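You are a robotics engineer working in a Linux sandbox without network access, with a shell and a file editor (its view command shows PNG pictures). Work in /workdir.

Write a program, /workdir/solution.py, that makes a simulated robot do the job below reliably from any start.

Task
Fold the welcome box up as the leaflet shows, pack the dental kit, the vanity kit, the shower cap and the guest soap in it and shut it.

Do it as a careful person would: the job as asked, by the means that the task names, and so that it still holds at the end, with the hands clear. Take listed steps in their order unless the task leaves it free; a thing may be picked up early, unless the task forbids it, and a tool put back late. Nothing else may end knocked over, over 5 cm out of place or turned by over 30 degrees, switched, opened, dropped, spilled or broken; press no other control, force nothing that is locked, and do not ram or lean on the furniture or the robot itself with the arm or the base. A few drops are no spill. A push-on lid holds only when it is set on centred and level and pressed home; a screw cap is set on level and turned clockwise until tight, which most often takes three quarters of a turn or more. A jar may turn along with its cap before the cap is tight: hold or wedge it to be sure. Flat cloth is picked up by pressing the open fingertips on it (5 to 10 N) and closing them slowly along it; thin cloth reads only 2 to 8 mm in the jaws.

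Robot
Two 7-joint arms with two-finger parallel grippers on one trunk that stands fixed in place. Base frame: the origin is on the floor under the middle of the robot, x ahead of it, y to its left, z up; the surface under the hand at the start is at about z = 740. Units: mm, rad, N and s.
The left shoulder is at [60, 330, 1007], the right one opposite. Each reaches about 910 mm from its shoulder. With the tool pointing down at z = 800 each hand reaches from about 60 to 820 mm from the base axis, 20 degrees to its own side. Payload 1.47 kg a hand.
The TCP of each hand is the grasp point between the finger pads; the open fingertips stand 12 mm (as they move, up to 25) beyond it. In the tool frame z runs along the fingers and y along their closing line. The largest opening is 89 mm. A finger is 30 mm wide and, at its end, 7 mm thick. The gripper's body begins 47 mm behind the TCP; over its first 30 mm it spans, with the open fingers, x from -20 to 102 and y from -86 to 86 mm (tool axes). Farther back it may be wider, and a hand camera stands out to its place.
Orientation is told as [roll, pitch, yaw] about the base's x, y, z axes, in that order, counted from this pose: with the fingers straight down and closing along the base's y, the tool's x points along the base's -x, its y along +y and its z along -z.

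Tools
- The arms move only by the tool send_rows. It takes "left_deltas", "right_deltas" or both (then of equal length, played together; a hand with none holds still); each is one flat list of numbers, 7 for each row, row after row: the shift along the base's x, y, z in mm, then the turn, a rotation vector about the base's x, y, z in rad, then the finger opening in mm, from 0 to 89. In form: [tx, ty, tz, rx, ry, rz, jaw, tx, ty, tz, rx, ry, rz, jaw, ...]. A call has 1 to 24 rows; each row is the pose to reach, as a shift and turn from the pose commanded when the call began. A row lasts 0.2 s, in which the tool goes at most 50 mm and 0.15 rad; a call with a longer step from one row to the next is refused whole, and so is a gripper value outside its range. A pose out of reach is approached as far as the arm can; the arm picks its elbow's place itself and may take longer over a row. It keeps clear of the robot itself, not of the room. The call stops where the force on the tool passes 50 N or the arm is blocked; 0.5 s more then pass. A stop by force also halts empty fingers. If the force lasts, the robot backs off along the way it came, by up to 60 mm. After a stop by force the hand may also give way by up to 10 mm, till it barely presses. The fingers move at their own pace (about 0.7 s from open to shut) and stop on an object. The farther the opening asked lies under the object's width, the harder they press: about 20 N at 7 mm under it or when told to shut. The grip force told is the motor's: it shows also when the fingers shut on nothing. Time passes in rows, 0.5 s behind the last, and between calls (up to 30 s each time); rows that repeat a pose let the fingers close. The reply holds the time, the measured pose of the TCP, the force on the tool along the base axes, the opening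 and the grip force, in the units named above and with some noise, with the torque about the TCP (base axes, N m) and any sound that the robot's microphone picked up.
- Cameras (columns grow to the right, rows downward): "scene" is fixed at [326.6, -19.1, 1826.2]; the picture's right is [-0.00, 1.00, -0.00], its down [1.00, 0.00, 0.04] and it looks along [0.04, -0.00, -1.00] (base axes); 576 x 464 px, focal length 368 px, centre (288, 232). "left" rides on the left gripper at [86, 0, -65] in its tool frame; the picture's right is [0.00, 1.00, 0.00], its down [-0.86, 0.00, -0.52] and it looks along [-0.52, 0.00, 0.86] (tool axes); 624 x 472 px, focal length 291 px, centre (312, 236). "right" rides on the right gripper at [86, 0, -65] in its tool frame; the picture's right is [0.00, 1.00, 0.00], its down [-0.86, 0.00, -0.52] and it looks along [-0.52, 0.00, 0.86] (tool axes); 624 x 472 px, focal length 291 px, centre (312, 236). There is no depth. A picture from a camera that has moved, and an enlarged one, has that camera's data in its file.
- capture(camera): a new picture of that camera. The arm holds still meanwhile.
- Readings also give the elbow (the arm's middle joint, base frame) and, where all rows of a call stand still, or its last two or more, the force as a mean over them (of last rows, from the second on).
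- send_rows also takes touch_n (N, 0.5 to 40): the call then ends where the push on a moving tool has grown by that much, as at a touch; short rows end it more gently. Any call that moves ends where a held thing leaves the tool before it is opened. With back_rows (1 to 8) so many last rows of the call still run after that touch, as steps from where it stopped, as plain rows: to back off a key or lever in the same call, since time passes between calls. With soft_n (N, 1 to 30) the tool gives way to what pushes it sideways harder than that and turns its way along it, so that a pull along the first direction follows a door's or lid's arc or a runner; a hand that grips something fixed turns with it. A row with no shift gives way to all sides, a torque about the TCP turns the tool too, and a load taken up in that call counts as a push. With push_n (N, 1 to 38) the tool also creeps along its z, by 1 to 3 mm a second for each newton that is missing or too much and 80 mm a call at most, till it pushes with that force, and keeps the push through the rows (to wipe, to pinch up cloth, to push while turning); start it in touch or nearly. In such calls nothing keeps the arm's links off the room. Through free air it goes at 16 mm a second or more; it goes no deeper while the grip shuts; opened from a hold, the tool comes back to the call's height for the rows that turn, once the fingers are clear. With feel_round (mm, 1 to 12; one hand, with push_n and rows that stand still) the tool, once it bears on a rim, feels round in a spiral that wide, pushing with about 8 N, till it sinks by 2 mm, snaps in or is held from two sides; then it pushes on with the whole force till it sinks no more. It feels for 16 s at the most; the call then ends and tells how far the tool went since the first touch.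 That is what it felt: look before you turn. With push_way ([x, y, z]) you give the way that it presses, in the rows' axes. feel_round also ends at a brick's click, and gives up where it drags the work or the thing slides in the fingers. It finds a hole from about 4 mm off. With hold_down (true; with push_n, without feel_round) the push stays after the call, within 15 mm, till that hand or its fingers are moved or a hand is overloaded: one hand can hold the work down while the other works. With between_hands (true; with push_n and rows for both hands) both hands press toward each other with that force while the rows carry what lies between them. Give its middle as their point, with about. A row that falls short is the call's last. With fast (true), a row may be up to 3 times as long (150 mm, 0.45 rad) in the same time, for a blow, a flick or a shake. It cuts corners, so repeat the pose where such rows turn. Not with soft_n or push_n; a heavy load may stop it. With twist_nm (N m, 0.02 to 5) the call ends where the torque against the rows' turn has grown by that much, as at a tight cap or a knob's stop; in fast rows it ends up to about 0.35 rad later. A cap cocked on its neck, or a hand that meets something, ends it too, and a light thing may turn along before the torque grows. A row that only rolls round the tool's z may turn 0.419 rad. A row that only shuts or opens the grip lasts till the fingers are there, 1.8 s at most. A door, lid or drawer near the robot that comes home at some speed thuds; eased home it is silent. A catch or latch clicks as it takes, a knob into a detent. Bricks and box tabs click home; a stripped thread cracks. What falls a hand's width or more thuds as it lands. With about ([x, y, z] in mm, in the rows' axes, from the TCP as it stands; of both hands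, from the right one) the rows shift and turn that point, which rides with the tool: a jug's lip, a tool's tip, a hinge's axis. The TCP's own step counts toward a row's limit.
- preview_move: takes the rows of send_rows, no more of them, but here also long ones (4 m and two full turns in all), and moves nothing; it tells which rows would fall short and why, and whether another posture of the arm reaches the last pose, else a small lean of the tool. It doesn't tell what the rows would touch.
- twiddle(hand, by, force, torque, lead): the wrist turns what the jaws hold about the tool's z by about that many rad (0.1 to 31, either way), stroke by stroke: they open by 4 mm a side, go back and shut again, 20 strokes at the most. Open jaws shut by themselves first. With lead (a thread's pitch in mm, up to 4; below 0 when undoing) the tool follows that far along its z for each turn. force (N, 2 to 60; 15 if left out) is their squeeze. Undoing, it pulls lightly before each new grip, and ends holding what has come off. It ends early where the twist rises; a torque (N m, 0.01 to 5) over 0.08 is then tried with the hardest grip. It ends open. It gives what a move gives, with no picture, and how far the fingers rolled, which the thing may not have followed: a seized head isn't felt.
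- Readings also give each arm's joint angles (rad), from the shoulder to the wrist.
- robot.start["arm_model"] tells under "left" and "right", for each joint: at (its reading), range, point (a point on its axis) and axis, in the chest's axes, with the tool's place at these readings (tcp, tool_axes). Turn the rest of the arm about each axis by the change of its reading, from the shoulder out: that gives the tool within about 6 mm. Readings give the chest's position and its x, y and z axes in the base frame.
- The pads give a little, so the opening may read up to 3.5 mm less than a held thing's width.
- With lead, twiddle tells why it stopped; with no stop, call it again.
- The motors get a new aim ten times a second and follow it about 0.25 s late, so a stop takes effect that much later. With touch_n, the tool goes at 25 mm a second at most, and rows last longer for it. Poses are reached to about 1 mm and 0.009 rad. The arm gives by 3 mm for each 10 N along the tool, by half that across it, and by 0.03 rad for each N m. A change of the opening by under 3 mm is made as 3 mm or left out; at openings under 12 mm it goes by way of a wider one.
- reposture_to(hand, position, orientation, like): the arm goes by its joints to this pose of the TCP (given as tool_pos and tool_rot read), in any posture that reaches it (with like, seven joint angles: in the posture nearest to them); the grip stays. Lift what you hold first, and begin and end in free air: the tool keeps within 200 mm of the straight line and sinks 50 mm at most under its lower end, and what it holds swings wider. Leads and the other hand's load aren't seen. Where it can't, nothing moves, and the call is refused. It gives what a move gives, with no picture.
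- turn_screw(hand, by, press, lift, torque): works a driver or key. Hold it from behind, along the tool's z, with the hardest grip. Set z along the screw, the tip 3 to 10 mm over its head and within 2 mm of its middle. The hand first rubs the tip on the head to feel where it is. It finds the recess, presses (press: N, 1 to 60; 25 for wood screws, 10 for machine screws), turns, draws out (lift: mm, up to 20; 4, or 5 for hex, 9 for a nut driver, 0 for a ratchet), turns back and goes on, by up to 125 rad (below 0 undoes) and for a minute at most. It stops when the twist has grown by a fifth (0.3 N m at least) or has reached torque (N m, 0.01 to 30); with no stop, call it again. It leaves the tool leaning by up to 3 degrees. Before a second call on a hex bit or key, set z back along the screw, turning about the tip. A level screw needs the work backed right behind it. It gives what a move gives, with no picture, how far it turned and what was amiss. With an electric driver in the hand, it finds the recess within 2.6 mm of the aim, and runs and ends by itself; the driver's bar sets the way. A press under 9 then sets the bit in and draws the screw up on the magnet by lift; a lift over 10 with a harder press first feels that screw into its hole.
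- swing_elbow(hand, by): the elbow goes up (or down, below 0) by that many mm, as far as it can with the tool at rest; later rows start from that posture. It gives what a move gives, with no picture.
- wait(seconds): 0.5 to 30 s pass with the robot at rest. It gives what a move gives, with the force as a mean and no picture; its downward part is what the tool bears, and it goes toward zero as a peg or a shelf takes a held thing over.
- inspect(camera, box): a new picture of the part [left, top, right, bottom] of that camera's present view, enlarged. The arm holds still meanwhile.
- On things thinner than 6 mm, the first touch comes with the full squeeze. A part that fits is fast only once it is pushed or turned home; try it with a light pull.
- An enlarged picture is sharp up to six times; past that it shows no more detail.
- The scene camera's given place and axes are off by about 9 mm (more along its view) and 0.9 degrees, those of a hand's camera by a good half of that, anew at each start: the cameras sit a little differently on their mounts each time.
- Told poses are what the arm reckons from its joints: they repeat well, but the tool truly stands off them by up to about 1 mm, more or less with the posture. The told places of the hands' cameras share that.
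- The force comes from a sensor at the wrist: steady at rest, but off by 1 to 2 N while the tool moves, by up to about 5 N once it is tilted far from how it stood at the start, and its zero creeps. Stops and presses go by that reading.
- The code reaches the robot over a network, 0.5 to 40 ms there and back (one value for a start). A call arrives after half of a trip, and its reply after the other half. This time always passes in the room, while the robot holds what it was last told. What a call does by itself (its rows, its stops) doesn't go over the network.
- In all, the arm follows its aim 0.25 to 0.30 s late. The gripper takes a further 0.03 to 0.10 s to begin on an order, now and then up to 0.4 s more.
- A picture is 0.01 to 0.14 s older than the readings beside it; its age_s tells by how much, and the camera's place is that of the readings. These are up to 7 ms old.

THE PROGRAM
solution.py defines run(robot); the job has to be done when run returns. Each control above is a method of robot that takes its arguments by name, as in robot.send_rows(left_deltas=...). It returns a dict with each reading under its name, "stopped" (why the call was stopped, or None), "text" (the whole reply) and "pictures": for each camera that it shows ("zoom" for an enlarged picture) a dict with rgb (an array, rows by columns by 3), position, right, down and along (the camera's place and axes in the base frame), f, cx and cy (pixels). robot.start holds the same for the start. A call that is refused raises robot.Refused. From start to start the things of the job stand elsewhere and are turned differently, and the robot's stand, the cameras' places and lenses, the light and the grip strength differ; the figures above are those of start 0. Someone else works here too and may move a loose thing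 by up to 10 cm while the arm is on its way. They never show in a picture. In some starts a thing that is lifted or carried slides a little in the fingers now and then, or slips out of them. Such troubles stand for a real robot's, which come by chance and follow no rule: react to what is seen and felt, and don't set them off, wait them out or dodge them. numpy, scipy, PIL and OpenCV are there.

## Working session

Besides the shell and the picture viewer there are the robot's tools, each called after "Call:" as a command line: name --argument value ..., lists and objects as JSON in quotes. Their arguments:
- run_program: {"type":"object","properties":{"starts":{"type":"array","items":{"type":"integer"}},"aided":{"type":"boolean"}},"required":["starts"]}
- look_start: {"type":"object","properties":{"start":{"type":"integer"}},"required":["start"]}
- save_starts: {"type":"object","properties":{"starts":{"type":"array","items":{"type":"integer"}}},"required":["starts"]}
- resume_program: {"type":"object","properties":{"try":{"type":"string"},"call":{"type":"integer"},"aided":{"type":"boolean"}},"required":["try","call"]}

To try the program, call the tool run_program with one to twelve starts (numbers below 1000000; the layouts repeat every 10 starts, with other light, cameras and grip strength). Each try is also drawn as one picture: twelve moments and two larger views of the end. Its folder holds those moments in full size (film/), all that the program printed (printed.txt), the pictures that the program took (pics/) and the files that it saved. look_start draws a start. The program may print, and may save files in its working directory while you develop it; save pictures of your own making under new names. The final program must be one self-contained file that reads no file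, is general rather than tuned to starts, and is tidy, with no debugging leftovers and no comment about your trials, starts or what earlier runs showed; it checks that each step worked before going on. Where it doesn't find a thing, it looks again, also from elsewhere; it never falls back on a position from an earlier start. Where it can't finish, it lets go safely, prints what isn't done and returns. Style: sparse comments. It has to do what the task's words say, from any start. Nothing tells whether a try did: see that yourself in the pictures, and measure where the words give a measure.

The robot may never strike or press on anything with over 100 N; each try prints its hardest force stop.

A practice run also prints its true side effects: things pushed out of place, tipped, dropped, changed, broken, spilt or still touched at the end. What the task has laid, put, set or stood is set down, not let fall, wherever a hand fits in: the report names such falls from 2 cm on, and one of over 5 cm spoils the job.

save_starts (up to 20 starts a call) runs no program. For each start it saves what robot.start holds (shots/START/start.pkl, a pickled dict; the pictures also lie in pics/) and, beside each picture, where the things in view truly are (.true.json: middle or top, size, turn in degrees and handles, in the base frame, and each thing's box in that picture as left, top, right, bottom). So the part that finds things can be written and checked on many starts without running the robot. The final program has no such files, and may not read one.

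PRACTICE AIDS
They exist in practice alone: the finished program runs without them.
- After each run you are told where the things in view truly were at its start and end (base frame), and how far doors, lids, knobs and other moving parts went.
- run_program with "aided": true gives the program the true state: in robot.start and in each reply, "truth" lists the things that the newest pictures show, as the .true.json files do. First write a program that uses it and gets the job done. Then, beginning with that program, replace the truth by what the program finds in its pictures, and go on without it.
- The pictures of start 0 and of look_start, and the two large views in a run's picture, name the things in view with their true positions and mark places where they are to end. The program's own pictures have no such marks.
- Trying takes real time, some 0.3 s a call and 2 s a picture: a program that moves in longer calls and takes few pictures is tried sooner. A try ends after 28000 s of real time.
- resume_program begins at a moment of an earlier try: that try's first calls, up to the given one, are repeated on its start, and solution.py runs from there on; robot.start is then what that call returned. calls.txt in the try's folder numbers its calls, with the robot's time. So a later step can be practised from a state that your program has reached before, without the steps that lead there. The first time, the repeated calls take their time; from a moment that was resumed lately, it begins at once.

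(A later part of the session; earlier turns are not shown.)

View /workdir/tmp/a.png

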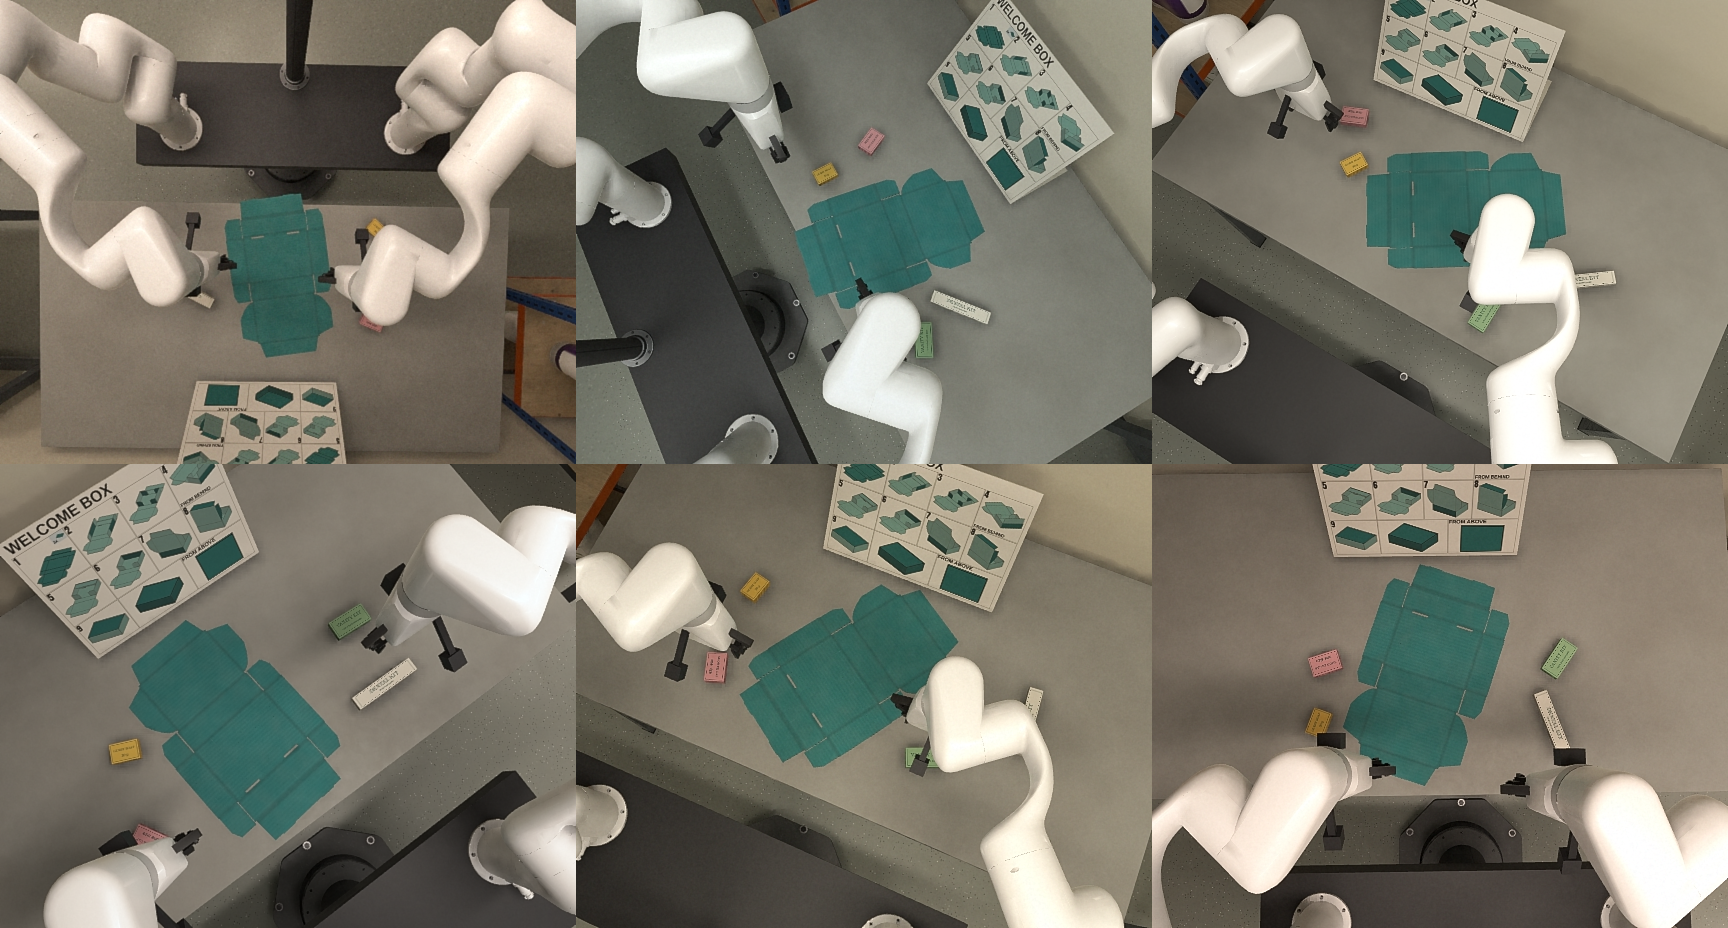

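View /workdir/tmp/b.png

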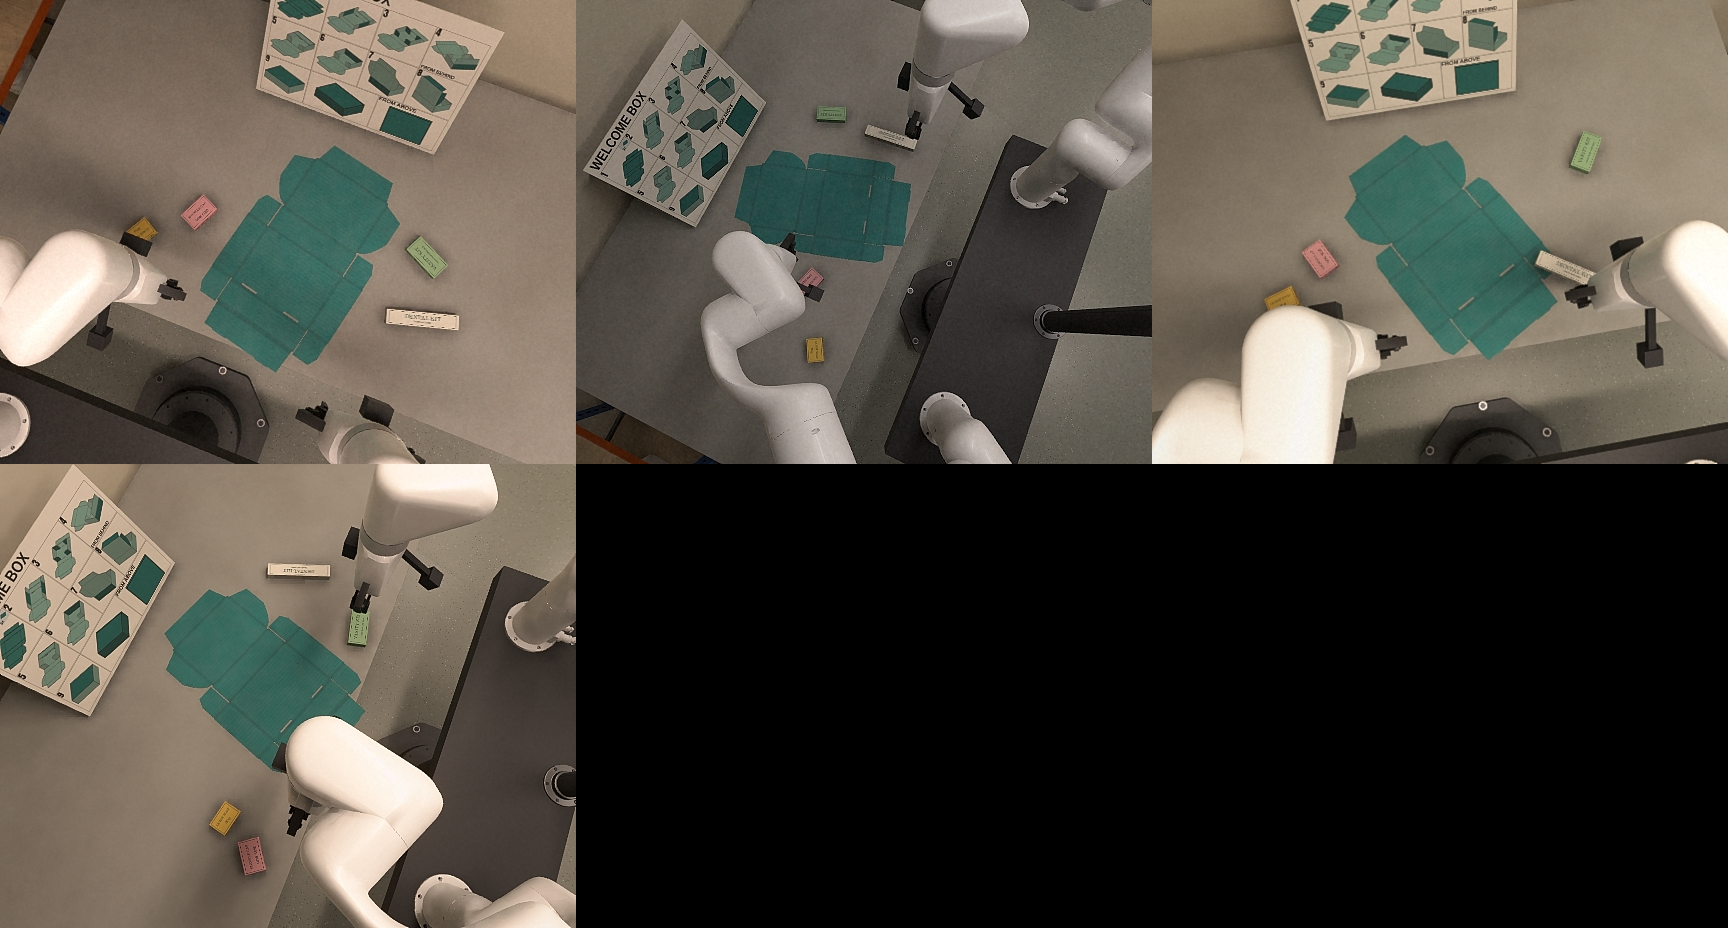

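```bash
cd /workdir; python3 - <<'E'
import json,glob, numpy as np, pickle
for i in (3,6,5,8,1,9):
    th={}
    for c in ['scene','left','right']:
        for t in json.load(open(f'/workdir/shots/{i}/pics/000_{c}.true.json'))['things']:
            th[t['name']]=t
    b=th['welcome box']; c=np.array(b['centre']); a=np.radians(b['yaw'])
    R=np.array([[np.cos(a),-np.sin(a),0],[np.sin(a),np.cos(a),0],[0,0,1]])
    print(i)
    for n,t in th.items():
        if 'moves' in t:
            f=lambda p:np.round(R.T@(np.array(p)-c),0).tolist()
            print('   ',n,'c',f(t['centre']),'piv',f(t['pivot']),'ax',np.round(R.T@t['axis'],2),[f(h) for h in t.get('handles',[])],t['now'],t['shut_open'], {k:v for k,v in t.items() if k not in ('name','centre','pivot','axis','handles','now','shut_open','box','moves')})
        elif 'welcome' not in n and n not in ('dental kit','vanity kit','shower cap','guest soap'): print(t)
for i in range(20):
    s=pickle.load(open(f'shots/{i}/start.pkl','rb'))
    p=s['pictures']['scene']
    print(i,p['position'],p['along'],p['f'],s['left_tool_pos'],s['right_tool_pos'],s['left_tool_rot'],s['right_tool_rot'],s['chest position'], s['pictures']['left']['f'])
E
```

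```text
3
    welcome box left front ear c [-123.0, -96.0, 0.0] piv [-123.0, -67.0, 0.0] ax [-1.  0.  0.] [[-112.0, -118.0, 0.0]] -0.0 [90.0, 0.0] {}
    welcome box left side c [-122.0, 1.0, 0.0] piv [-96.0, 1.0, 0.0] ax [0. 1. 0.] [] 0.0 [90.0, 0.0] {}
    welcome box right side c [122.0, -1.0, 0.0] piv [96.0, -1.0, 0.0] ax [-0. -1.  0.] [] 0.0 [90.0, 0.0] {}
    welcome box right front ear c [121.0, -97.0, 0.0] piv [122.0, -67.0, 0.0] ax [-1.  0.  0.] [[117.0, -120.0, 0.0]] -0.0 [90.0, 0.0] {}
    welcome box left back ear c [-121.0, 95.0, 0.0] piv [-122.0, 68.0, 0.0] ax [ 1. -0.  0.] [[-111.0, 117.0, 0.0]] 0.0 [90.0, 0.0] {}
    welcome box right back ear c [122.0, 95.0, 0.0] piv [123.0, 67.0, 0.0] ax [ 1. -0.  0.] [[118.0, 115.0, 0.0]] 0.0 [90.0, 0.0] {}
    welcome box front wall c [-1.0, -96.0, 0.0] piv [-0.0, -69.0, 0.0] ax [-1.  0.  0.] [] -0.0 [90.0, 0.0] {}
    welcome box wall top c [-1.0, -124.0, 0.0] piv [-1.0, -122.0, 0.0] ax [-1.  0.  0.] [] -0.0 [90.0, 0.0] {}
    welcome box inner wall c [-1.0, -152.0, 0.0] piv [-0.0, -126.0, 0.0] ax [-1.  0.  0.] [[-1.0, -170.0, 0.0]] -0.0 [90.0, 0.0] {}
    welcome box back wall c [1.0, 96.0, 0.0] piv [0.0, 69.0, 0.0] ax [ 1. -0.  0.] [] -0.0 [90.0, 0.0] {}
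6
    welcome box left front ear c [-121.0, -97.0, 0.0] piv [-122.0, -67.0, 0.0] ax [-0.99 -0.    0.  ] [[-111.0, -119.0, 0.0]] -0.0 [90.0, 0.0] {}
    welcome box left side c [-122.0, 1.0, 0.0] piv [-96.0, 1.0, 0.0] ax [-0.    0.99  0.  ] [] 0.0 [90.0, 0.0] {}
    welcome box inner wall c [1.0, -152.0, 0.0] piv [0.0, -126.0, 0.0] ax [-0.99 -0.    0.  ] [[1.0, -169.0, 0.0]] -0.0 [90.0, 0.0] {}
    welcome box wall top c [1.0, -124.0, 0.0] piv [0.0, -121.0, 0.0] ax [-0.99 -0.    0.  ] [] -0.0 [90.0, 0.0] {}
    welcome box front wall c [0.0, -95.0, 0.0] piv [1.0, -70.0, 0.0] ax [-0.99 -0.    0.  ] [] -0.0 [90.0, 0.0] {}
    welcome box right front ear c [123.0, -96.0, 0.0] piv [123.0, -66.0, 0.0] ax [-0.99 -0.    0.  ] [[118.0, -119.0, 0.0]] -0.0 [90.0, 0.0] {}
    welcome box left back ear c [-122.0, 95.0, 0.0] piv [-122.0, 67.0, 0.0] ax [0.99 0.   0.  ] [[-111.0, 116.0, 0.0]] 0.0 [90.0, 0.0] {}
    welcome box right side c [122.0, 0.0, 0.0] piv [96.0, 1.0, 0.0] ax [ 0.   -0.99  0.  ] [] 0.0 [90.0, 0.0] {}
    welcome box back wall c [0.0, 97.0, 0.0] piv [0.0, 70.0, 0.0] ax [0.99 0.   0.  ] [] -0.0 [90.0, 0.0] {}
    welcome box right back ear c [122.0, 96.0, 0.0] piv [123.0, 68.0, 0.0] ax [0.99 0.   0.  ] [[118.0, 116.0, 0.0]] 0.0 [90.0, 0.0] {}
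5
    welcome box lid flap c [-2.0, 275.0, 0.0] piv [-2.0, 253.0, 0.0] ax [1.   0.01 0.  ] [[-2.0, 290.0, 0.0]] 0.0 [90.0, 0.0] {}
    welcome box right lid wing c [112.0, 192.0, 0.0] piv [92.0, 188.0, 0.0] ax [ 0.01 -1.    0.  ] [[129.0, 204.0, 0.0]] 0.0 [90.0, 0.0] {}
    welcome box lid c [-1.0, 188.0, 0.0] piv [-1.0, 121.0, 0.0] ax [1.   0.01 0.  ] [] 0.0 [90.0, 0.0] {}
    welcome box left lid wing c [-113.0, 191.0, 0.0] piv [-93.0, 188.0, 0.0] ax [-0.01  1.    0.  ] [[-130.0, 203.0, 0.0]] 0.0 [90.0, 0.0] {}
    welcome box back wall c [0.0, 95.0, 0.0] piv [-1.0, 70.0, 0.0] ax [1.   0.01 0.  ] [] -0.0 [90.0, 0.0] {}
    welcome box right back ear c [121.0, 96.0, 0.0] piv [123.0, 68.0, 0.0] ax [1.   0.01 0.  ] [[117.0, 117.0, 0.0]] 0.0 [90.0, 0.0] {}
    welcome box left back ear c [-122.0, 94.0, 0.0] piv [-122.0, 67.0, 0.0] ax [1.   0.01 0.  ] [[-112.0, 115.0, 0.0]] 0.0 [90.0, 0.0] {}
    welcome box right side c [122.0, 1.0, 0.0] piv [96.0, 0.0, 0.0] ax [ 0.01 -1.    0.  ] [] 0.0 [90.0, 0.0] {}
    welcome box left side c [-122.0, -1.0, 0.0] piv [-96.0, -0.0, 0.0] ax [-0.01  1.    0.  ] [] 0.0 [90.0, 0.0] {}
8
    welcome box right front ear c [123.0, -97.0, 0.0] piv [123.0, -67.0, 0.0] ax [-1.   -0.01  0.  ] [[118.0, -119.0, 0.0]] -0.0 [90.0, 0.0] {}
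    welcome box inner wall c [1.0, -153.0, 0.0] piv [1.0, -126.0, 0.0] ax [-1.   -0.01  0.  ] [[1.0, -170.0, 0.0]] 0.0 [90.0, 0.0] {}
    welcome box wall top c [1.0, -124.0, 0.0] piv [1.0, -122.0, 0.0] ax [-1.   -0.01  0.  ] [] 0.0 [90.0, 0.0] {}
    welcome box front wall c [1.0, -95.0, 0.0] piv [0.0, -70.0, 0.0] ax [-1.   -0.01  0.  ] [] -0.0 [90.0, 0.0] {}
    welcome box right side c [123.0, 1.0, 0.0] piv [96.0, 0.0, 0.0] ax [ 0.01 -1.    0.  ] [] -0.0 [90.0, 0.0] {}
    welcome box left side c [-122.0, -1.0, 0.0] piv [-95.0, -1.0, 0.0] ax [-0.01  1.    0.  ] [] -0.0 [90.0, 0.0] {}
    welcome box left front ear c [-121.0, -97.0, 0.0] piv [-122.0, -67.0, 0.0] ax [-1.   -0.01  0.  ] [[-110.0, -120.0, 0.0]] -0.0 [90.0, 0.0] {}
    welcome box left back ear c [-121.0, 95.0, 0.0] piv [-122.0, 67.0, 0.0] ax [1.   0.01 0.  ] [[-111.0, 115.0, 0.0]] 0.0 [90.0, 0.0] {}
    welcome box right back ear c [121.0, 95.0, 0.0] piv [122.0, 68.0, 0.0] ax [1.   0.01 0.  ] [[117.0, 117.0, 0.0]] 0.0 [90.0, 0.0] {}
    welcome box back wall c [0.0, 96.0, 0.0] piv [-0.0, 70.0, 0.0] ax [1.   0.01 0.  ] [] -0.0 [90.0, 0.0] {}
1
    welcome box right front ear c [123.0, -96.0, 0.0] piv [123.0, -67.0, 0.0] ax [-1.   -0.01  0.  ] [[119.0, -118.0, 0.0]] -0.0 [90.0, 0.0] {}
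    welcome box right side c [122.0, 1.0, 0.0] piv [96.0, 1.0, 0.0] ax [ 0.01 -1.    0.  ] [] 0.0 [90.0, 0.0] {}
    welcome box right back ear c [121.0, 96.0, 0.0] piv [123.0, 68.0, 0.0] ax [1.   0.01 0.  ] [[117.0, 117.0, 0.0]] 0.0 [90.0, 0.0] {}
    welcome box left front ear c [-121.0, -97.0, 0.0] piv [-122.0, -68.0, 0.0] ax [-1.   -0.01  0.  ] [[-110.0, -120.0, 0.0]] -0.0 [90.0, 0.0] {}
    welcome box front wall c [1.0, -95.0, 0.0] piv [1.0, -70.0, 0.0] ax [-1.   -0.01  0.  ] [] -0.0 [90.0, 0.0] {}
    welcome box wall top c [1.0, -123.0, 0.0] piv [1.0, -121.0, 0.0] ax [-1.   -0.01  0.  ] [] -0.0 [90.0, 0.0] {}
    welcome box inner wall c [1.0, -152.0, 0.0] piv [1.0, -126.0, 0.0] ax [-1.   -0.01  0.  ] [[2.0, -170.0, 0.0]] -0.0 [90.0, 0.0] {}
    welcome box left side c [-121.0, -0.0, 0.0] piv [-95.0, 0.0, 0.0] ax [-0.01  1.    0.  ] [] 0.0 [90.0, 0.0] {}
    welcome box back wall c [-0.0, 96.0, 0.0] piv [0.0, 70.0, 0.0] ax [1.   0.01 0.  ] [] -0.0 [90.0, 0.0] {}
    welcome box right lid wing c [112.0, 192.0, 0.0] piv [92.0, 189.0, 0.0] ax [ 0.01 -1.    0.  ] [[129.0, 205.0, 0.0]] 0.0 [90.0, 0.0] {}
9
    welcome box right side c [122.0, 1.0, 0.0] piv [96.0, 0.0, 0.0] ax [ 0.01 -1.    0.  ] [] 0.0 [90.0, 0.0] {}
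    welcome box right front ear c [123.0, -96.0, 0.0] piv [123.0, -66.0, 0.0] ax [-1.   -0.01  0.  ] [[118.0, -119.0, 0.0]] -0.0 [90.0, 0.0] {}
    welcome box right back ear c [121.0, 96.0, 0.0] piv [123.0, 68.0, 0.0] ax [1.   0.01 0.  ] [[117.0, 117.0, 0.0]] 0.0 [90.0, 0.0] {}
    welcome box left front ear c [-121.0, -98.0, 0.0] piv [-121.0, -68.0, 0.0] ax [-1.   -0.01  0.  ] [[-110.0, -120.0, 0.0]] -0.0 [90.0, 0.0] {}
    welcome box front wall c [0.0, -96.0, 0.0] piv [1.0, -70.0, 0.0] ax [-1.   -0.01  0.  ] [] -0.0 [90.0, 0.0] {}
    welcome box inner wall c [1.0, -152.0, 0.0] piv [1.0, -126.0, 0.0] ax [-1.   -0.01  0.  ] [[1.0, -170.0, 0.0]] -0.0 [90.0, 0.0] {}
    welcome box wall top c [1.0, -125.0, 0.0] piv [1.0, -121.0, 0.0] ax [-1.   -0.01  0.  ] [] -0.0 [90.0, 0.0] {}
    welcome box back wall c [0.0, 95.0, 0.0] piv [-1.0, 70.0, 0.0] ax [1.   0.01 0.  ] [] -0.0 [90.0, 0.0] {}
    welcome box right lid wing c [112.0, 192.0, 0.0] piv [92.0, 188.0, 0.0] ax [ 0.01 -1.    0.  ] [[129.0, 204.0, 0.0]] 0.0 [90.0, 0.0] {}
    welcome box left side c [-122.0, -1.0, 0.0] piv [-96.0, -1.0, 0.0] ax [-0.01  1.    0.  ] [] 0.0 [90.0, 0.0] {}
0 [ 326.6  -19.1 1826.2] [ 0.037  -0.0019 -0.9993] 368.4 [442.2, 136.6, 1007.0] [415.5, -203.2, 1017.9] [0.0, 0.0, 0.0] [0.0, 0.0, 0.0] [0.0, -0.2, 1006.9] 290.7
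1 [ 412.5 -209.8 1773.1] [ 0.1059  0.2026 -0.9735] 400.2 [426.4, 180.1, 1063.8] [445.3, -228.3, 1006.4] [0.0, 0.0, 0.002] [0.0, -0.002, 0.0] [0.1, 0.1, 1006.9] 290.7
2 [ 176.3 -185.8 2103.7] [ 0.2636  0.1425 -0.954 ] 591.7 [563.2, 347.1, 993.0] [443.1, -134.8, 1053.4] [0.0, 0.0, 0.002] [0.0, -0.002, 0.0] [0.1, 0.0, 1007.0] 290.7
3 [ 416.5  -57.  1773.4] [ 0.1501 -0.1084 -0.9827] 499.6 [435.1, 157.1, 1033.4] [513.6, -348.6, 1021.8] [0.0, 0.0, 0.0] [0.0, 0.0, 0.0] [0.0, 0.0, 1007.1] 290.7
4 [ 195.5 -232.1 2090.9] [ 0.2443  0.1005 -0.9645] 637.4 [433.3, 163.8, 1057.3] [454.9, -245.8, 1002.2] [0.0, 0.0, 0.0] [0.0, 0.0, 0.0] [0.0, 0.0, 1007.0] 290.7
5 [ 453.8   73.6 1770.8] [ 0.0887 -0.0019 -0.9961] 466.2 [404.8, 224.3, 1029.1] [380.3, -94.1, 1073.6] [0.0, -0.002, 0.0] [0.002, -0.002, -0.001] [-0.2, 0.0, 1006.9] 290.7
6 [ 487.9 -123.9 1815.8] [ 0.1313  0.0512 -0.99  ] 510.5 [452.2, 97.6, 1024.5] [372.1, -275.7, 1081.0] [0.0, 0.0, 0.0] [-0.002, -0.001, 0.0] [-0.1, 0.1, 1007.1] 290.7
7 [ 315.5  196.  1781.2] [ 0.0966 -0.2139 -0.9721] 387.5 [532.2, 190.4, 973.2] [398.8, -232.9, 1050.2] [0.0, -0.002, 0.002] [-0.002, 0.0, 0.002] [-0.2, -0.0, 1007.1] 290.7
8 [ 374.6  101.7 1781.5] [ 0.2511 -0.0411 -0.9671] 509.4 [406.9, 220.5, 1060.4] [431.1, -168.2, 1003.1] [0.0, 0.0, 0.001] [0.0, 0.0, 0.0] [-0.0, -0.1, 1007.1] 290.7
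9 [ 413.5  284.8 1757.3] [ 0.0961 -0.235  -0.9672] 457.2 [405.7, 222.5, 1050.9] [441.5, -138.8, 1004.6] [0.0, 0.0, 0.0] [0.0, 0.0, 0.0] [-0.1, -0.0, 1006.9] 290.7
10 [ 117.7 -174.9 1765.6] [ 0.2466  0.1758 -0.953 ] 387.0 [441.4, 138.8, 991.2] [423.5, -186.5, 1030.5] [0.0, 0.0, 0.0] [0.0, 0.0, 0.002] [0.1, 0.1, 1007.0] 290.7
11 [ 432.4  161.3 1760.6] [ 0.1791 -0.2418 -0.9537] 462.3 [374.9, 112.3, 1079.1] [570.7, -256.9, 995.7] [0.0, 0.0, 0.0] [-0.002, 0.0, 0.0] [-0.0, -0.0, 1007.0] 290.7
12 [ 259.3 -163.4 2126.6] [ 0.2015  0.129  -0.971 ] 573.7 [586.6, 274.5, 978.0] [427.1, -178.3, 1014.5] [0.0, -0.002, 0.002] [0.0, 0.0, 0.002] [-0.0, -0.1, 1006.8] 290.7
13 [ 438.7 -189.4 1770. ] [ 0.0988  0.023  -0.9948] 416.7 [449.0, 113.3, 1050.2] [417.8, -199.4, 1037.0] [0.002, 0.0, 0.004] [0.0, -0.002, 0.0] [0.0, 0.1, 1007.0] 290.7
14 [ 217.1 -156.2 1738.2] [ 0.2916  0.0828 -0.953 ] 474.2 [445.1, 127.0, 1051.2] [551.0, -248.1, 999.0] [0.002, 0.0, 0.0] [0.0, 0.0, 0.002] [-0.1, -0.1, 1006.9] 290.7
15 [ 407.6  298.6 1731.8] [ 0.1109 -0.2263 -0.9677] 424.5 [453.5, 259.1, 1010.2] [456.2, -78.2, 1006.8] [0.0, 0.0, 0.002] [0.0, 0.0, 0.0] [-0.0, 0.0, 1007.0] 290.7
16 [ 438.5   14.7 1799.4] [ 0.0723 -0.1649 -0.9836] 355.5 [456.9, 72.8, 1039.7] [449.5, -290.8, 1042.0] [0.0, 0.0, 0.002] [0.0, 0.0, 0.0] [0.0, -0.1, 1007.0] 290.7
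17 [ 319.7 -282.8 1753.8] [ 0.1297  0.2567 -0.9578] 444.0 [437.3, 152.7, 987.3] [392.5, -245.3, 1081.2] [0.0, 0.0, 0.002] [0.0, -0.002, 0.0] [0.0, -0.0, 1007.0] 290.7
18 [ 478.   304.1 1765.1] [ 0.085  -0.2526 -0.9638] 381.2 [363.3, 145.9, 1079.1] [575.0, -204.6, 974.4] [0.0, 0.002, 0.0] [0.0, 0.0, 0.002] [0.1, 0.0, 1006.8] 290.7
19 [ 455.    73.8 1789.8] [ 0.1031  0.0122 -0.9946] 374.8 [391.9, 246.2, 1081.0] [372.6, -122.7, 1076.4] [-0.002, 0.0, 0.002] [0.0, 0.0, -0.003] [0.2, 0.1, 1007.0] 290.7
```

```bash
cd /workdir; cat > solution.py <<'E'
import numpy as np, pickle
def run(robot):
    s=robot.start
    print(s.get('truth'))
    r=robot.inspect(camera='scene', box=[0,0,280,200])
    r=robot.inspect(camera='scene', box=[0,20,140,130])
    r=robot.inspect(camera='scene', box=[100,0,240,110])
    r=robot.inspect(camera='scene', box=[30,90,170,200])
    r=robot.inspect(camera='scene', box=[130,20,270,130])
    r=robot.inspect(camera='scene', box=[110,140,360,390])
    print(r['text'])
    print({k:v for k,v in r['pictures']['zoom'].items() if k!='rgb'}, r['pictures']['zoom']['rgb'].shape)
E
```

```text
(no output)
```

Call:
run_program --starts '[3]' --aided true

```text
start 3: the program ran to its end; ended at 0 s after 6 calls; force stops 0; side effects: none; picture: runs/002_start3/film.png
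truly, at the start (base frame, mm): welcome box middle [527.0, -48.0, 741.0], turned -83.0 degrees; dental kit middle [467.0, -350.0, 749.0], turned -90.0 degrees; welcome box inside top [528.0, -48.0, 742.0], turned -83.0 degrees; vanity kit middle [619.0, -374.0, 749.0], turned -93.0 degrees; shower cap middle [488.0, 225.0, 749.0], turned 31.0 degrees; guest soap middle [665.0, 168.0, 749.0], turned -113.0 degrees; welcome box left front ear middle [417.0, 62.0, 741.0], turned to -0.0 degrees (shut 90.0, open 0.0); welcome box left side middle [513.0, 73.0, 741.0], turned to 0.0 degrees (shut 90.0, open 0.0); welcome box right side middle [541.0, -169.0, 741.0], turned to 0.0 degrees (shut 90.0, open 0.0); welcome box right front ear middle [445.0, -180.0, 741.0], turned to -0.0 degrees (shut 90.0, open 0.0); welcome box left back ear middle [607.0, 84.0, 741.0], turned to 0.0 degrees (shut 90.0, open 0.0); welcome box right back ear middle [636.0, -158.0, 741.0], turned to 0.0 degrees (shut 90.0, open 0.0); welcome box front wall middle [432.0, -59.0, 741.0], turned to -0.0 degrees (shut 90.0, open 0.0); welcome box wall top middle [404.0, -62.0, 741.0], turned to -0.0 degrees (shut 90.0, open 0.0); welcome box inner wall middle [376.0, -66.0, 741.0], turned to -0.0 degrees (shut 90.0, open 0.0); welcome box back wall middle [622.0, -37.0, 741.0], turned to -0.0 degrees (shut 90.0, open 0.0)
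truly, at the end (base frame, mm): welcome box middle [527.0, -48.0, 741.0], turned -83.0 degrees; dental kit middle [467.0, -350.0, 749.0], turned -90.0 degrees; welcome box inside top [528.0, -48.0, 742.0], turned -83.0 degrees; vanity kit middle [619.0, -374.0, 749.0], turned -93.0 degrees; shower cap middle [488.0, 225.0, 749.0], turned 31.0 degrees; guest soap middle [665.0, 168.0, 749.0], turned -113.0 degrees; welcome box left front ear middle [417.0, 62.0, 741.0], turned to -0.0 degrees (shut 90.0, open 0.0); welcome box left side middle [513.0, 73.0, 741.0], turned to 0.0 degrees (shut 90.0, open 0.0); welcome box right side middle [541.0, -169.0, 741.0], turned to 0.0 degrees (shut 90.0, open 0.0); welcome box right front ear middle [445.0, -180.0, 741.0], turned to -0.0 degrees (shut 90.0, open 0.0); welcome box left back ear middle [607.0, 84.0, 741.0], turned to 0.0 degrees (shut 90.0, open 0.0); welcome box right back ear middle [636.0, -158.0, 741.0], turned to 0.0 degrees (shut 90.0, open 0.0); welcome box front wall middle [432.0, -59.0, 741.0], turned to -0.0 degrees (shut 90.0, open 0.0); welcome box wall top middle [404.0, -62.0, 741.0], turned to -0.0 degrees (shut 90.0, open 0.0); welcome box inner wall middle [376.0, -66.0, 741.0], turned to -0.0 degrees (shut 90.0, open 0.0); welcome box back wall middle [622.0, -37.0, 741.0], turned to -0.0 degrees (shut 90.0, open 0.0)
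truly, parts that move: welcome box left front ear turns from 90 (shut) to 0 (open) degrees: -0 at the start, -0 to -0 on the way, -0 at the end; welcome box left side turns from 90 (shut) to 0 (open) degrees: 0 at the start, 0 to 0 on the way, 0 at the end; welcome box right side turns from 90 (shut) to 0 (open) degrees: 0 at the start, 0 to 0 on the way, 0 at the end; welcome box right front ear turns from 90 (shut) to 0 (open) degrees: -0 at the start, -0 to -0 on the way, -0 at the end; welcome box left back ear turns from 90 (shut) to 0 (open) degrees: 0 at the start, 0 to 0 on the way, 0 at the end; welcome box right back ear turns from 90 (shut) to 0 (open) degrees: 0 at the start, 0 to 0 on the way, 0 at the end; welcome box front wall turns from 90 (shut) to 0 (open) degrees: -0 at the start, -0 to -0 on the way, -0 at the end; welcome box wall top turns from 90 (shut) to 0 (open) degrees: -0 at the start, -0 to -0 on the way, -0 at the end
[740.0, 758.0]}, {'name': 'guest soap', 'centre': [665.0, 168.0, 749.0], 'size': [58.0, 40.0, 19.0], 'yaw': -113.0, 'tilt': 0, 'foot_top_z': [740.0, 759.0]}, {'name': 'welcome box left front ear', 'centre': [417.0, 62.0, 741.0], 'handles': [[396.0, 49.0, 741.0]], 'moves': 'turns', 'axis': [-0.12, 0.99, 0.0], 'pivot': [446.0, 66.0, 741.0], 'now': -0.0, 'shut_open': [90.0, 0.0]}, {'name': 'welcome box left side', 'centre': [513.0, 73.0, 741.0], 'moves': 'turns', 'axis': [0.99, 0.12, 0.0], 'pivot': [516.0, 47.0, 741.0], 'now': 0.0, 'shut_open': [90.0, 0.0]}, {'name': 'welcome box right side', 'centre': [541.0, -169.0, 741.0], 'moves': 'turns', 'axis': [-0.99, -0.12, 0.0], 'pivot': [538.0, -143.0, 741.0], 'now': 0.0, 'shut_open': [90.0, 0.0]}, {'name': 'welcome box right front ear', 'centre': [445.0, -180.0, 741.0], 'handles': [[422.0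, -179.0, 741.0]], 'moves': 'turns', 'axis': [-0.12, 0.99, 0.0], 'pivot': [475.0, -177.0, 741.0], 'now': -0.0, 'shut_open': [90.0, 0.0]}, {'name': 'welcome box left back ear', 'centre': [607.0, 84.0, 741.0], 'handles': [[630.0, 76.0, 741.0]], 'moves': 'turns', 'axis': [0.12, -0.99, 0.0], 'pivot': [580.0, 81.0, 741.0], 'now': 0.0, 'shut_open': [90.0, 0.0]}, {'name': 'welcome box right back ear', 'centre': [636.0, -158.0, 741.0], 'handles': [[656.0, -151.0, 741.0]], 'moves': 'turns', 'axis': [0.12, -0.99, 0.0], 'pivot': [608.0, -162.0, 741.0], 'now': 0.0, 'shut_open': [90.0, 0.0]}, {'name': 'welcome box front wall', 'centre': [432.0, -59.0, 741.0], 'moves': 'turns', 'axis': [-0.12, 0.99, 0.0], 'pivot': [458.0, -56.0, 741.0], 'now': -0.0, 'shut_open': [90.0, 0.0]}, {'name': 'welcome box wall top', 'centre': [404.0, -62.0, 741.0], 'moves': 'turns', 'axis': [-0.12, 0.99, 0.0], 'pivot': [406.0, -62.0, 741.0], 'now': -0.0, 'shut_open': [90.0, 0.0]}, {'name': 'welcome box inner wall', 'centre': [376.0, -66.0, 741.0], 'handles': [[358.0, -68.0, 741.0]], 'moves': 'turns', 'axis': [-0.12, 0.99, 0.0], 'pivot': [402.0, -63.0, 741.0], 'now': -0.0, 'shut_open': [90.0, 0.0]}, {'name': 'welcome box back wall', 'centre': [622.0, -37.0, 741.0], 'moves': 'turns', 'axis': [0.12, -0.99, 0.0], 'pivot': [596.0, -40.0, 741.0], 'now': -0.0, 'shut_open': [90.0, 0.0]}]
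1.86 times; it has an f, cx and cy of its own
{'position': array([ 416.5,  -57. , 1773.4]), 'right': array([-0.5857, -0.8105,  0.    ]), 'down': array([-0.7965,  0.5756, -0.1851]), 'along': array([ 0.1501, -0.1084, -0.9827]), 'f': 927.3, 'cx': 386.4, 'cy': 170.8, 'age_s': 0.053} (464, 576, 3)
```

```bash
cd /workdir; ls -R runs/002_start3; cat runs/002_start3/calls.txt
```

```text
runs/002_start3:
calls.txt
film
film.png
pics
printed.txt
solution.py

runs/002_start3/film:
00_0s.png
01_0s.png
02_0s.png
03_0s.png
04_0s.png
05_0s.png
06_0s.png
07_0s.png
08_0s.png
09_0s.png
10_0s.png
11_0s.png

runs/002_start3/pics:
000_left.json
000_left.png
000_right.json
000_right.png
000_scene.json
000_scene.png
001_zoom.json
001_zoom.png
002_zoom.json
002_zoom.png
003_zoom.json
003_zoom.png
004_zoom.json
004_zoom.png
005_zoom.json
005_zoom.png
006_zoom.json
006_zoom.png
1 0.0 s inspect
2 0.0 s inspect
3 0.1 s inspect
4 0.1 s inspect
5 0.1 s inspect
6 0.1 s inspect
```

View /workdir/runs/002_start3/film.png

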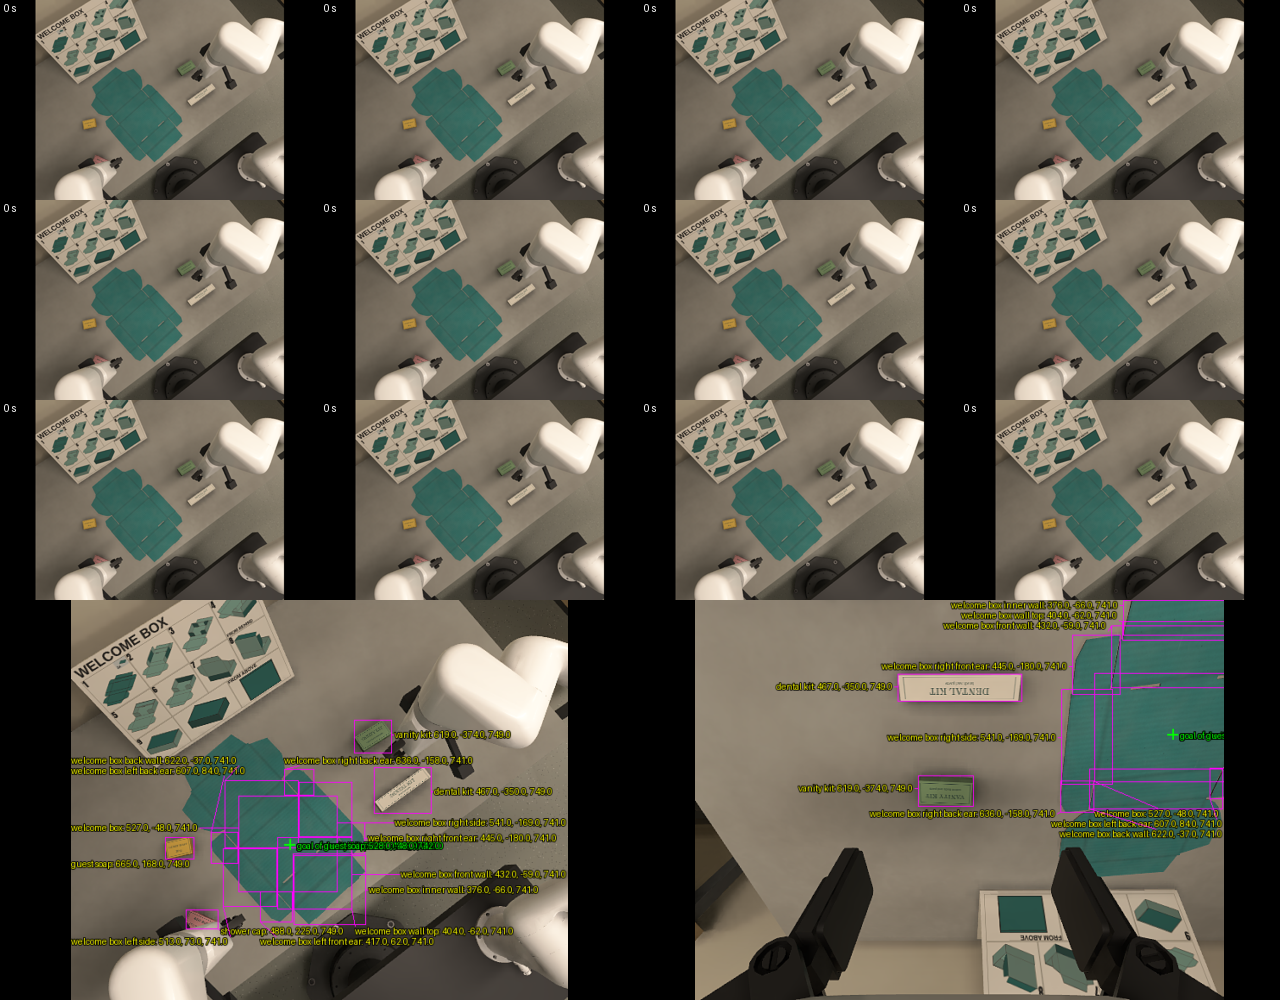

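```bash
cd /workdir; cat > vis.py <<'E'
import json, numpy as np, cv2
def load(p):
    d=json.load(open(p[:-4]+'.json')); d={k:(np.array(v) if isinstance(v,list) else v) for k,v in d.items()}
    d['rgb']=cv2.imread(p)[:,:,::-1].copy(); return d
def proj(p,X):
    D=np.asarray(X,float)-p['position']; z=D@p['along']
    return np.stack([p['cx']+p['f']*(D@p['right'])/z,p['cy']+p['f']*(D@p['down'])/z],-1)
def warp(p,X):
    uv=proj(p,X).astype(np.float32)-0.5
    im=cv2.remap(p['rgb'],uv[...,0],uv[...,1],cv2.INTER_CUBIC)
    h,w=p['rgb'].shape[:2]
    ok=(uv[...,0]>1)&(uv[...,0]<w-2)&(uv[...,1]>1)&(uv[...,1]<h-2)
    return im,ok
E
python3 - <<'E'
from vis import *
P=[load(f'runs/002_start3/pics/00{i}_zoom.png') for i in range(1,7)]
a=P[0]['along']; 
up=np.array([1,0,0.]); up-=a*(up@a); up/=np.linalg.norm(up); rt=np.cross(a,up)
# virtual camera
c=P[0]
def ray(p,u,v): return p['along']+p['right']*(u-p['cx'])/p['f']+p['down']*(v-p['cy'])/p['f']
cen=ray(c,260,170); cen/=np.linalg.norm(cen)
up=np.array([1,0,0.]); up-=cen*(up@cen); up/=np.linalg.norm(up); rt=np.cross(cen,up)
U,V=np.meshgrid(np.arange(1500)-750,np.arange(1100)-550)
X=c['position']+1000*(cen+rt*U[...,None]/3600-up*V[...,None]/3600)
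out=np.zeros((1100,1500,3),np.uint8)
for p in P[:5]:
    im,ok=warp(p,X); out[ok]=im[ok]
cv2.imwrite('tmp/leaf.png',out[:,:,::-1])
E
```

```text
(no output)
```

View /workdir/tmp/leaf.png

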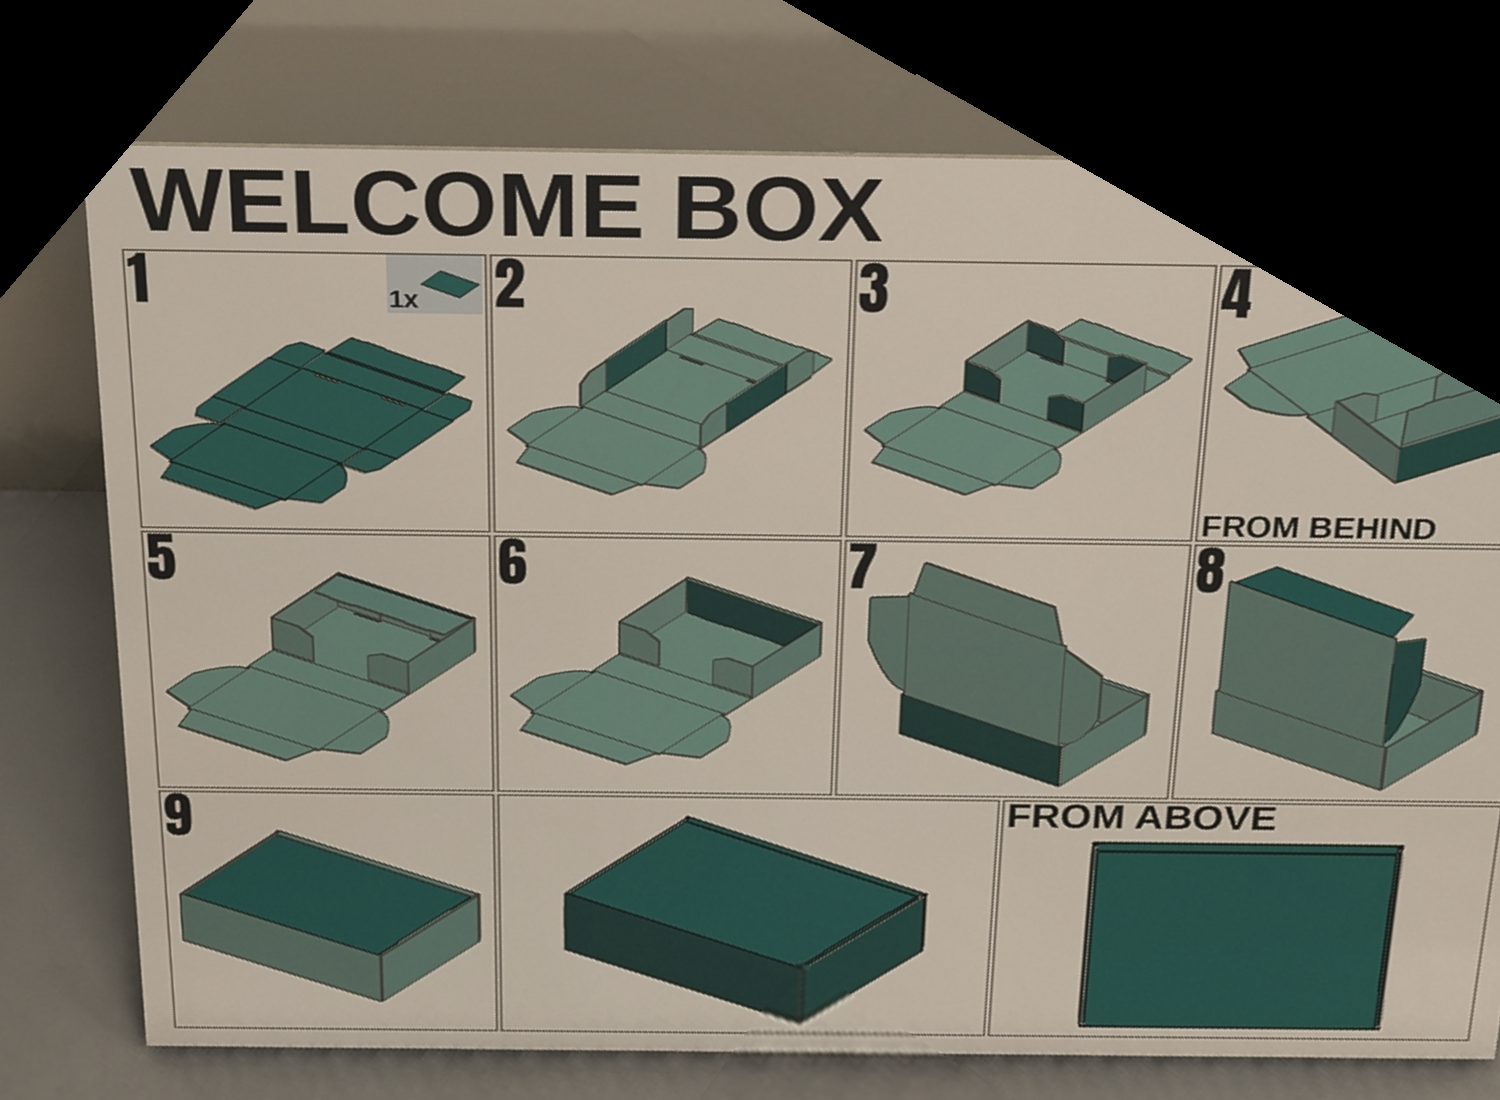

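```bash
cd /workdir; cat > solution.py <<'E'
import numpy as np, pickle
def proj(p,X):
    D=np.asarray(X,float)-p['position']; z=D@p['along']
    return np.stack([p['cx']+p['f']*(D@p['right'])/z,p['cy']+p['f']*(D@p['down'])/z],-1)
def run(robot):
    s=robot.start
    b=[t for t in s['truth'] if t['name']=='welcome box'][0]
    c=np.array(b['centre']); a=np.radians(b['yaw'])
    R=np.array([[np.cos(a),-np.sin(a),0],[np.sin(a),np.cos(a),0],[0,0,1]])
    p=s['pictures']['scene']
    for x,y in [(-80,-120),(80,-120),(-80,0),(80,0),(-80,120),(80,120),(-80,240),(80,240)]:
        u,v=proj(p,c+R@[x,y,0])
        robot.inspect(camera='scene', box=[int(u-65),int(v-52),int(u+65),int(v+52)])
E
```

```text
(no output)
```

Call:
run_program --starts '[6]' --aided true

```text
start 6: the program ran to its end; ended at 0 s after 8 calls; force stops 0; side effects: none; picture: runs/003_start6/film.png
truly, at the start (base frame, mm): welcome box middle [551.0, -107.0, 741.0], turned -103.0 degrees; dental kit middle [571.0, -400.0, 749.0], turned -74.0 degrees; welcome box inside top [552.0, -108.0, 742.0], turned -103.0 degrees; vanity kit middle [697.0, -367.0, 749.0], turned 63.0 degrees; shower cap middle [611.0, 118.0, 749.0], turned -25.0 degrees; guest soap middle [524.0, 218.0, 749.0], turned 151.0 degrees; welcome box left front ear middle [484.0, 33.0, 741.0], turned to -0.0 degrees (shut 90.0, open 0.0); welcome box left side middle [579.0, 12.0, 741.0], turned to 0.0 degrees (shut 90.0, open 0.0); welcome box inner wall middle [403.0, -74.0, 741.0], turned to -0.0 degrees (shut 90.0, open 0.0); welcome box wall top middle [430.0, -80.0, 741.0], turned to -0.0 degrees (shut 90.0, open 0.0); welcome box front wall middle [458.0, -86.0, 741.0], turned to -0.0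 degrees (shut 90.0, open 0.0); welcome box right front ear middle [430.0, -205.0, 741.0], turned to -0.0 degrees (shut 90.0, open 0.0); welcome box left back ear middle [671.0, -10.0, 741.0], turned to 0.0 degrees (shut 90.0, open 0.0); welcome box right side middle [524.0, -226.0, 741.0], turned to 0.0 degrees (shut 90.0, open 0.0); welcome box back wall middle [645.0, -129.0, 741.0], turned to -0.0 degrees (shut 90.0, open 0.0); welcome box right back ear middle [617.0, -247.0, 741.0], turned to 0.0 degrees (shut 90.0, open 0.0)
truly, at the end (base frame, mm): welcome box middle [551.0, -107.0, 741.0], turned -103.0 degrees; dental kit middle [571.0, -400.0, 749.0], turned -74.0 degrees; welcome box inside top [552.0, -108.0, 742.0], turned -103.0 degrees; vanity kit middle [697.0, -367.0, 749.0], turned 63.0 degrees; shower cap middle [611.0, 118.0, 749.0], turned -25.0 degrees; guest soap middle [524.0, 218.0, 749.0], turned 151.0 degrees; welcome box left front ear middle [484.0, 33.0, 741.0], turned to -0.0 degrees (shut 90.0, open 0.0); welcome box left side middle [579.0, 12.0, 741.0], turned to 0.0 degrees (shut 90.0, open 0.0); welcome box inner wall middle [403.0, -74.0, 741.0], turned to -0.0 degrees (shut 90.0, open 0.0); welcome box wall top middle [430.0, -80.0, 741.0], turned to -0.0 degrees (shut 90.0, open 0.0); welcome box front wall middle [458.0, -86.0, 741.0], turned to -0.0 degrees (shut 90.0, open 0.0); welcome box right front ear middle [430.0, -205.0, 741.0], turned to -0.0 degrees (shut 90.0, open 0.0); welcome box left back ear middle [671.0, -10.0, 741.0], turned to 0.0 degrees (shut 90.0, open 0.0); welcome box right side middle [524.0, -226.0, 741.0], turned to 0.0 degrees (shut 90.0, open 0.0); welcome box back wall middle [645.0, -129.0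, 741.0], turned to -0.0 degrees (shut 90.0, open 0.0); welcome box right back ear middle [617.0, -247.0, 741.0], turned to 0.0 degrees (shut 90.0, open 0.0)
truly, parts that move: welcome box left front ear turns from 90 (shut) to 0 (open) degrees: -0 at the start, -0 to -0 on the way, -0 at the end; welcome box left side turns from 90 (shut) to 0 (open) degrees: 0 at the start, 0 to 0 on the way, 0 at the end; welcome box inner wall turns from 90 (shut) to 0 (open) degrees: -0 at the start, -0 to -0 on the way, -0 at the end; welcome box wall top turns from 90 (shut) to 0 (open) degrees: -0 at the start, -0 to -0 on the way, -0 at the end; welcome box front wall turns from 90 (shut) to 0 (open) degrees: -0 at the start, -0 to -0 on the way, -0 at the end; welcome box right front ear turns from 90 (shut) to 0 (open) degrees: -0 at the start, -0 to -0 on the way, -0 at the end; welcome box left back ear turns from 90 (shut) to 0 (open) degrees: 0 at the start, 0 to 0 on the way, 0 at the end; welcome box right side turns from 90 (shut) to 0 (open) degrees: 0 at the start, 0 to 0 on the way, 0 at the end
```

```bash
cd /workdir; python3 - <<'E'
from vis import *
P=[load(f'runs/003_start6/pics/00{i}_zoom.png') for i in range(1,9)]
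c=np.array([551,-107,741.5]); a=np.radians(-103)
R=np.array([[np.cos(a),-np.sin(a),0],[np.sin(a),np.cos(a),0],[0,0,1]])
S=3.0
xs=np.arange(-200,330,1/S); ys=np.arange(170,-170,-1/S)
Yb,Xb=np.meshgrid(xs,-ys)
X=c+np.stack([Xb,Yb,0*Xb],-1)@R.T
out=np.zeros(X.shape,np.uint8)
best=np.full(X.shape[:2],1e9)
for p in P:
    im,ok=warp(p,X); uv=proj(p,X); d=np.hypot(uv[...,0]-288,uv[...,1]-232); m=ok&(d<best); out[m]=im[m]; best[m]=d[m]
out=np.clip(out*1.5,0,255).astype(np.uint8)
cv2.imwrite('tmp/blank_raw.png',out[:,:,::-1])
for y in range(-200,330,20):
    u=int((y+200)*S); cv2.line(out,(u,0),(u,12),(255,255,0),1); cv2.putText(out,str(y),(u-12,25),0,0.4,(255,255,0))
for x in range(-160,170,20):
    v=int((x+170)*S); cv2.line(out,(0,v),(12,v),(255,255,0),1); cv2.putText(out,str(x),(14,v+4),0,0.4,(255,255,0))
cv2.imwrite('tmp/blank.png',out[:,:,::-1])
E
```

```text
(no output)
```

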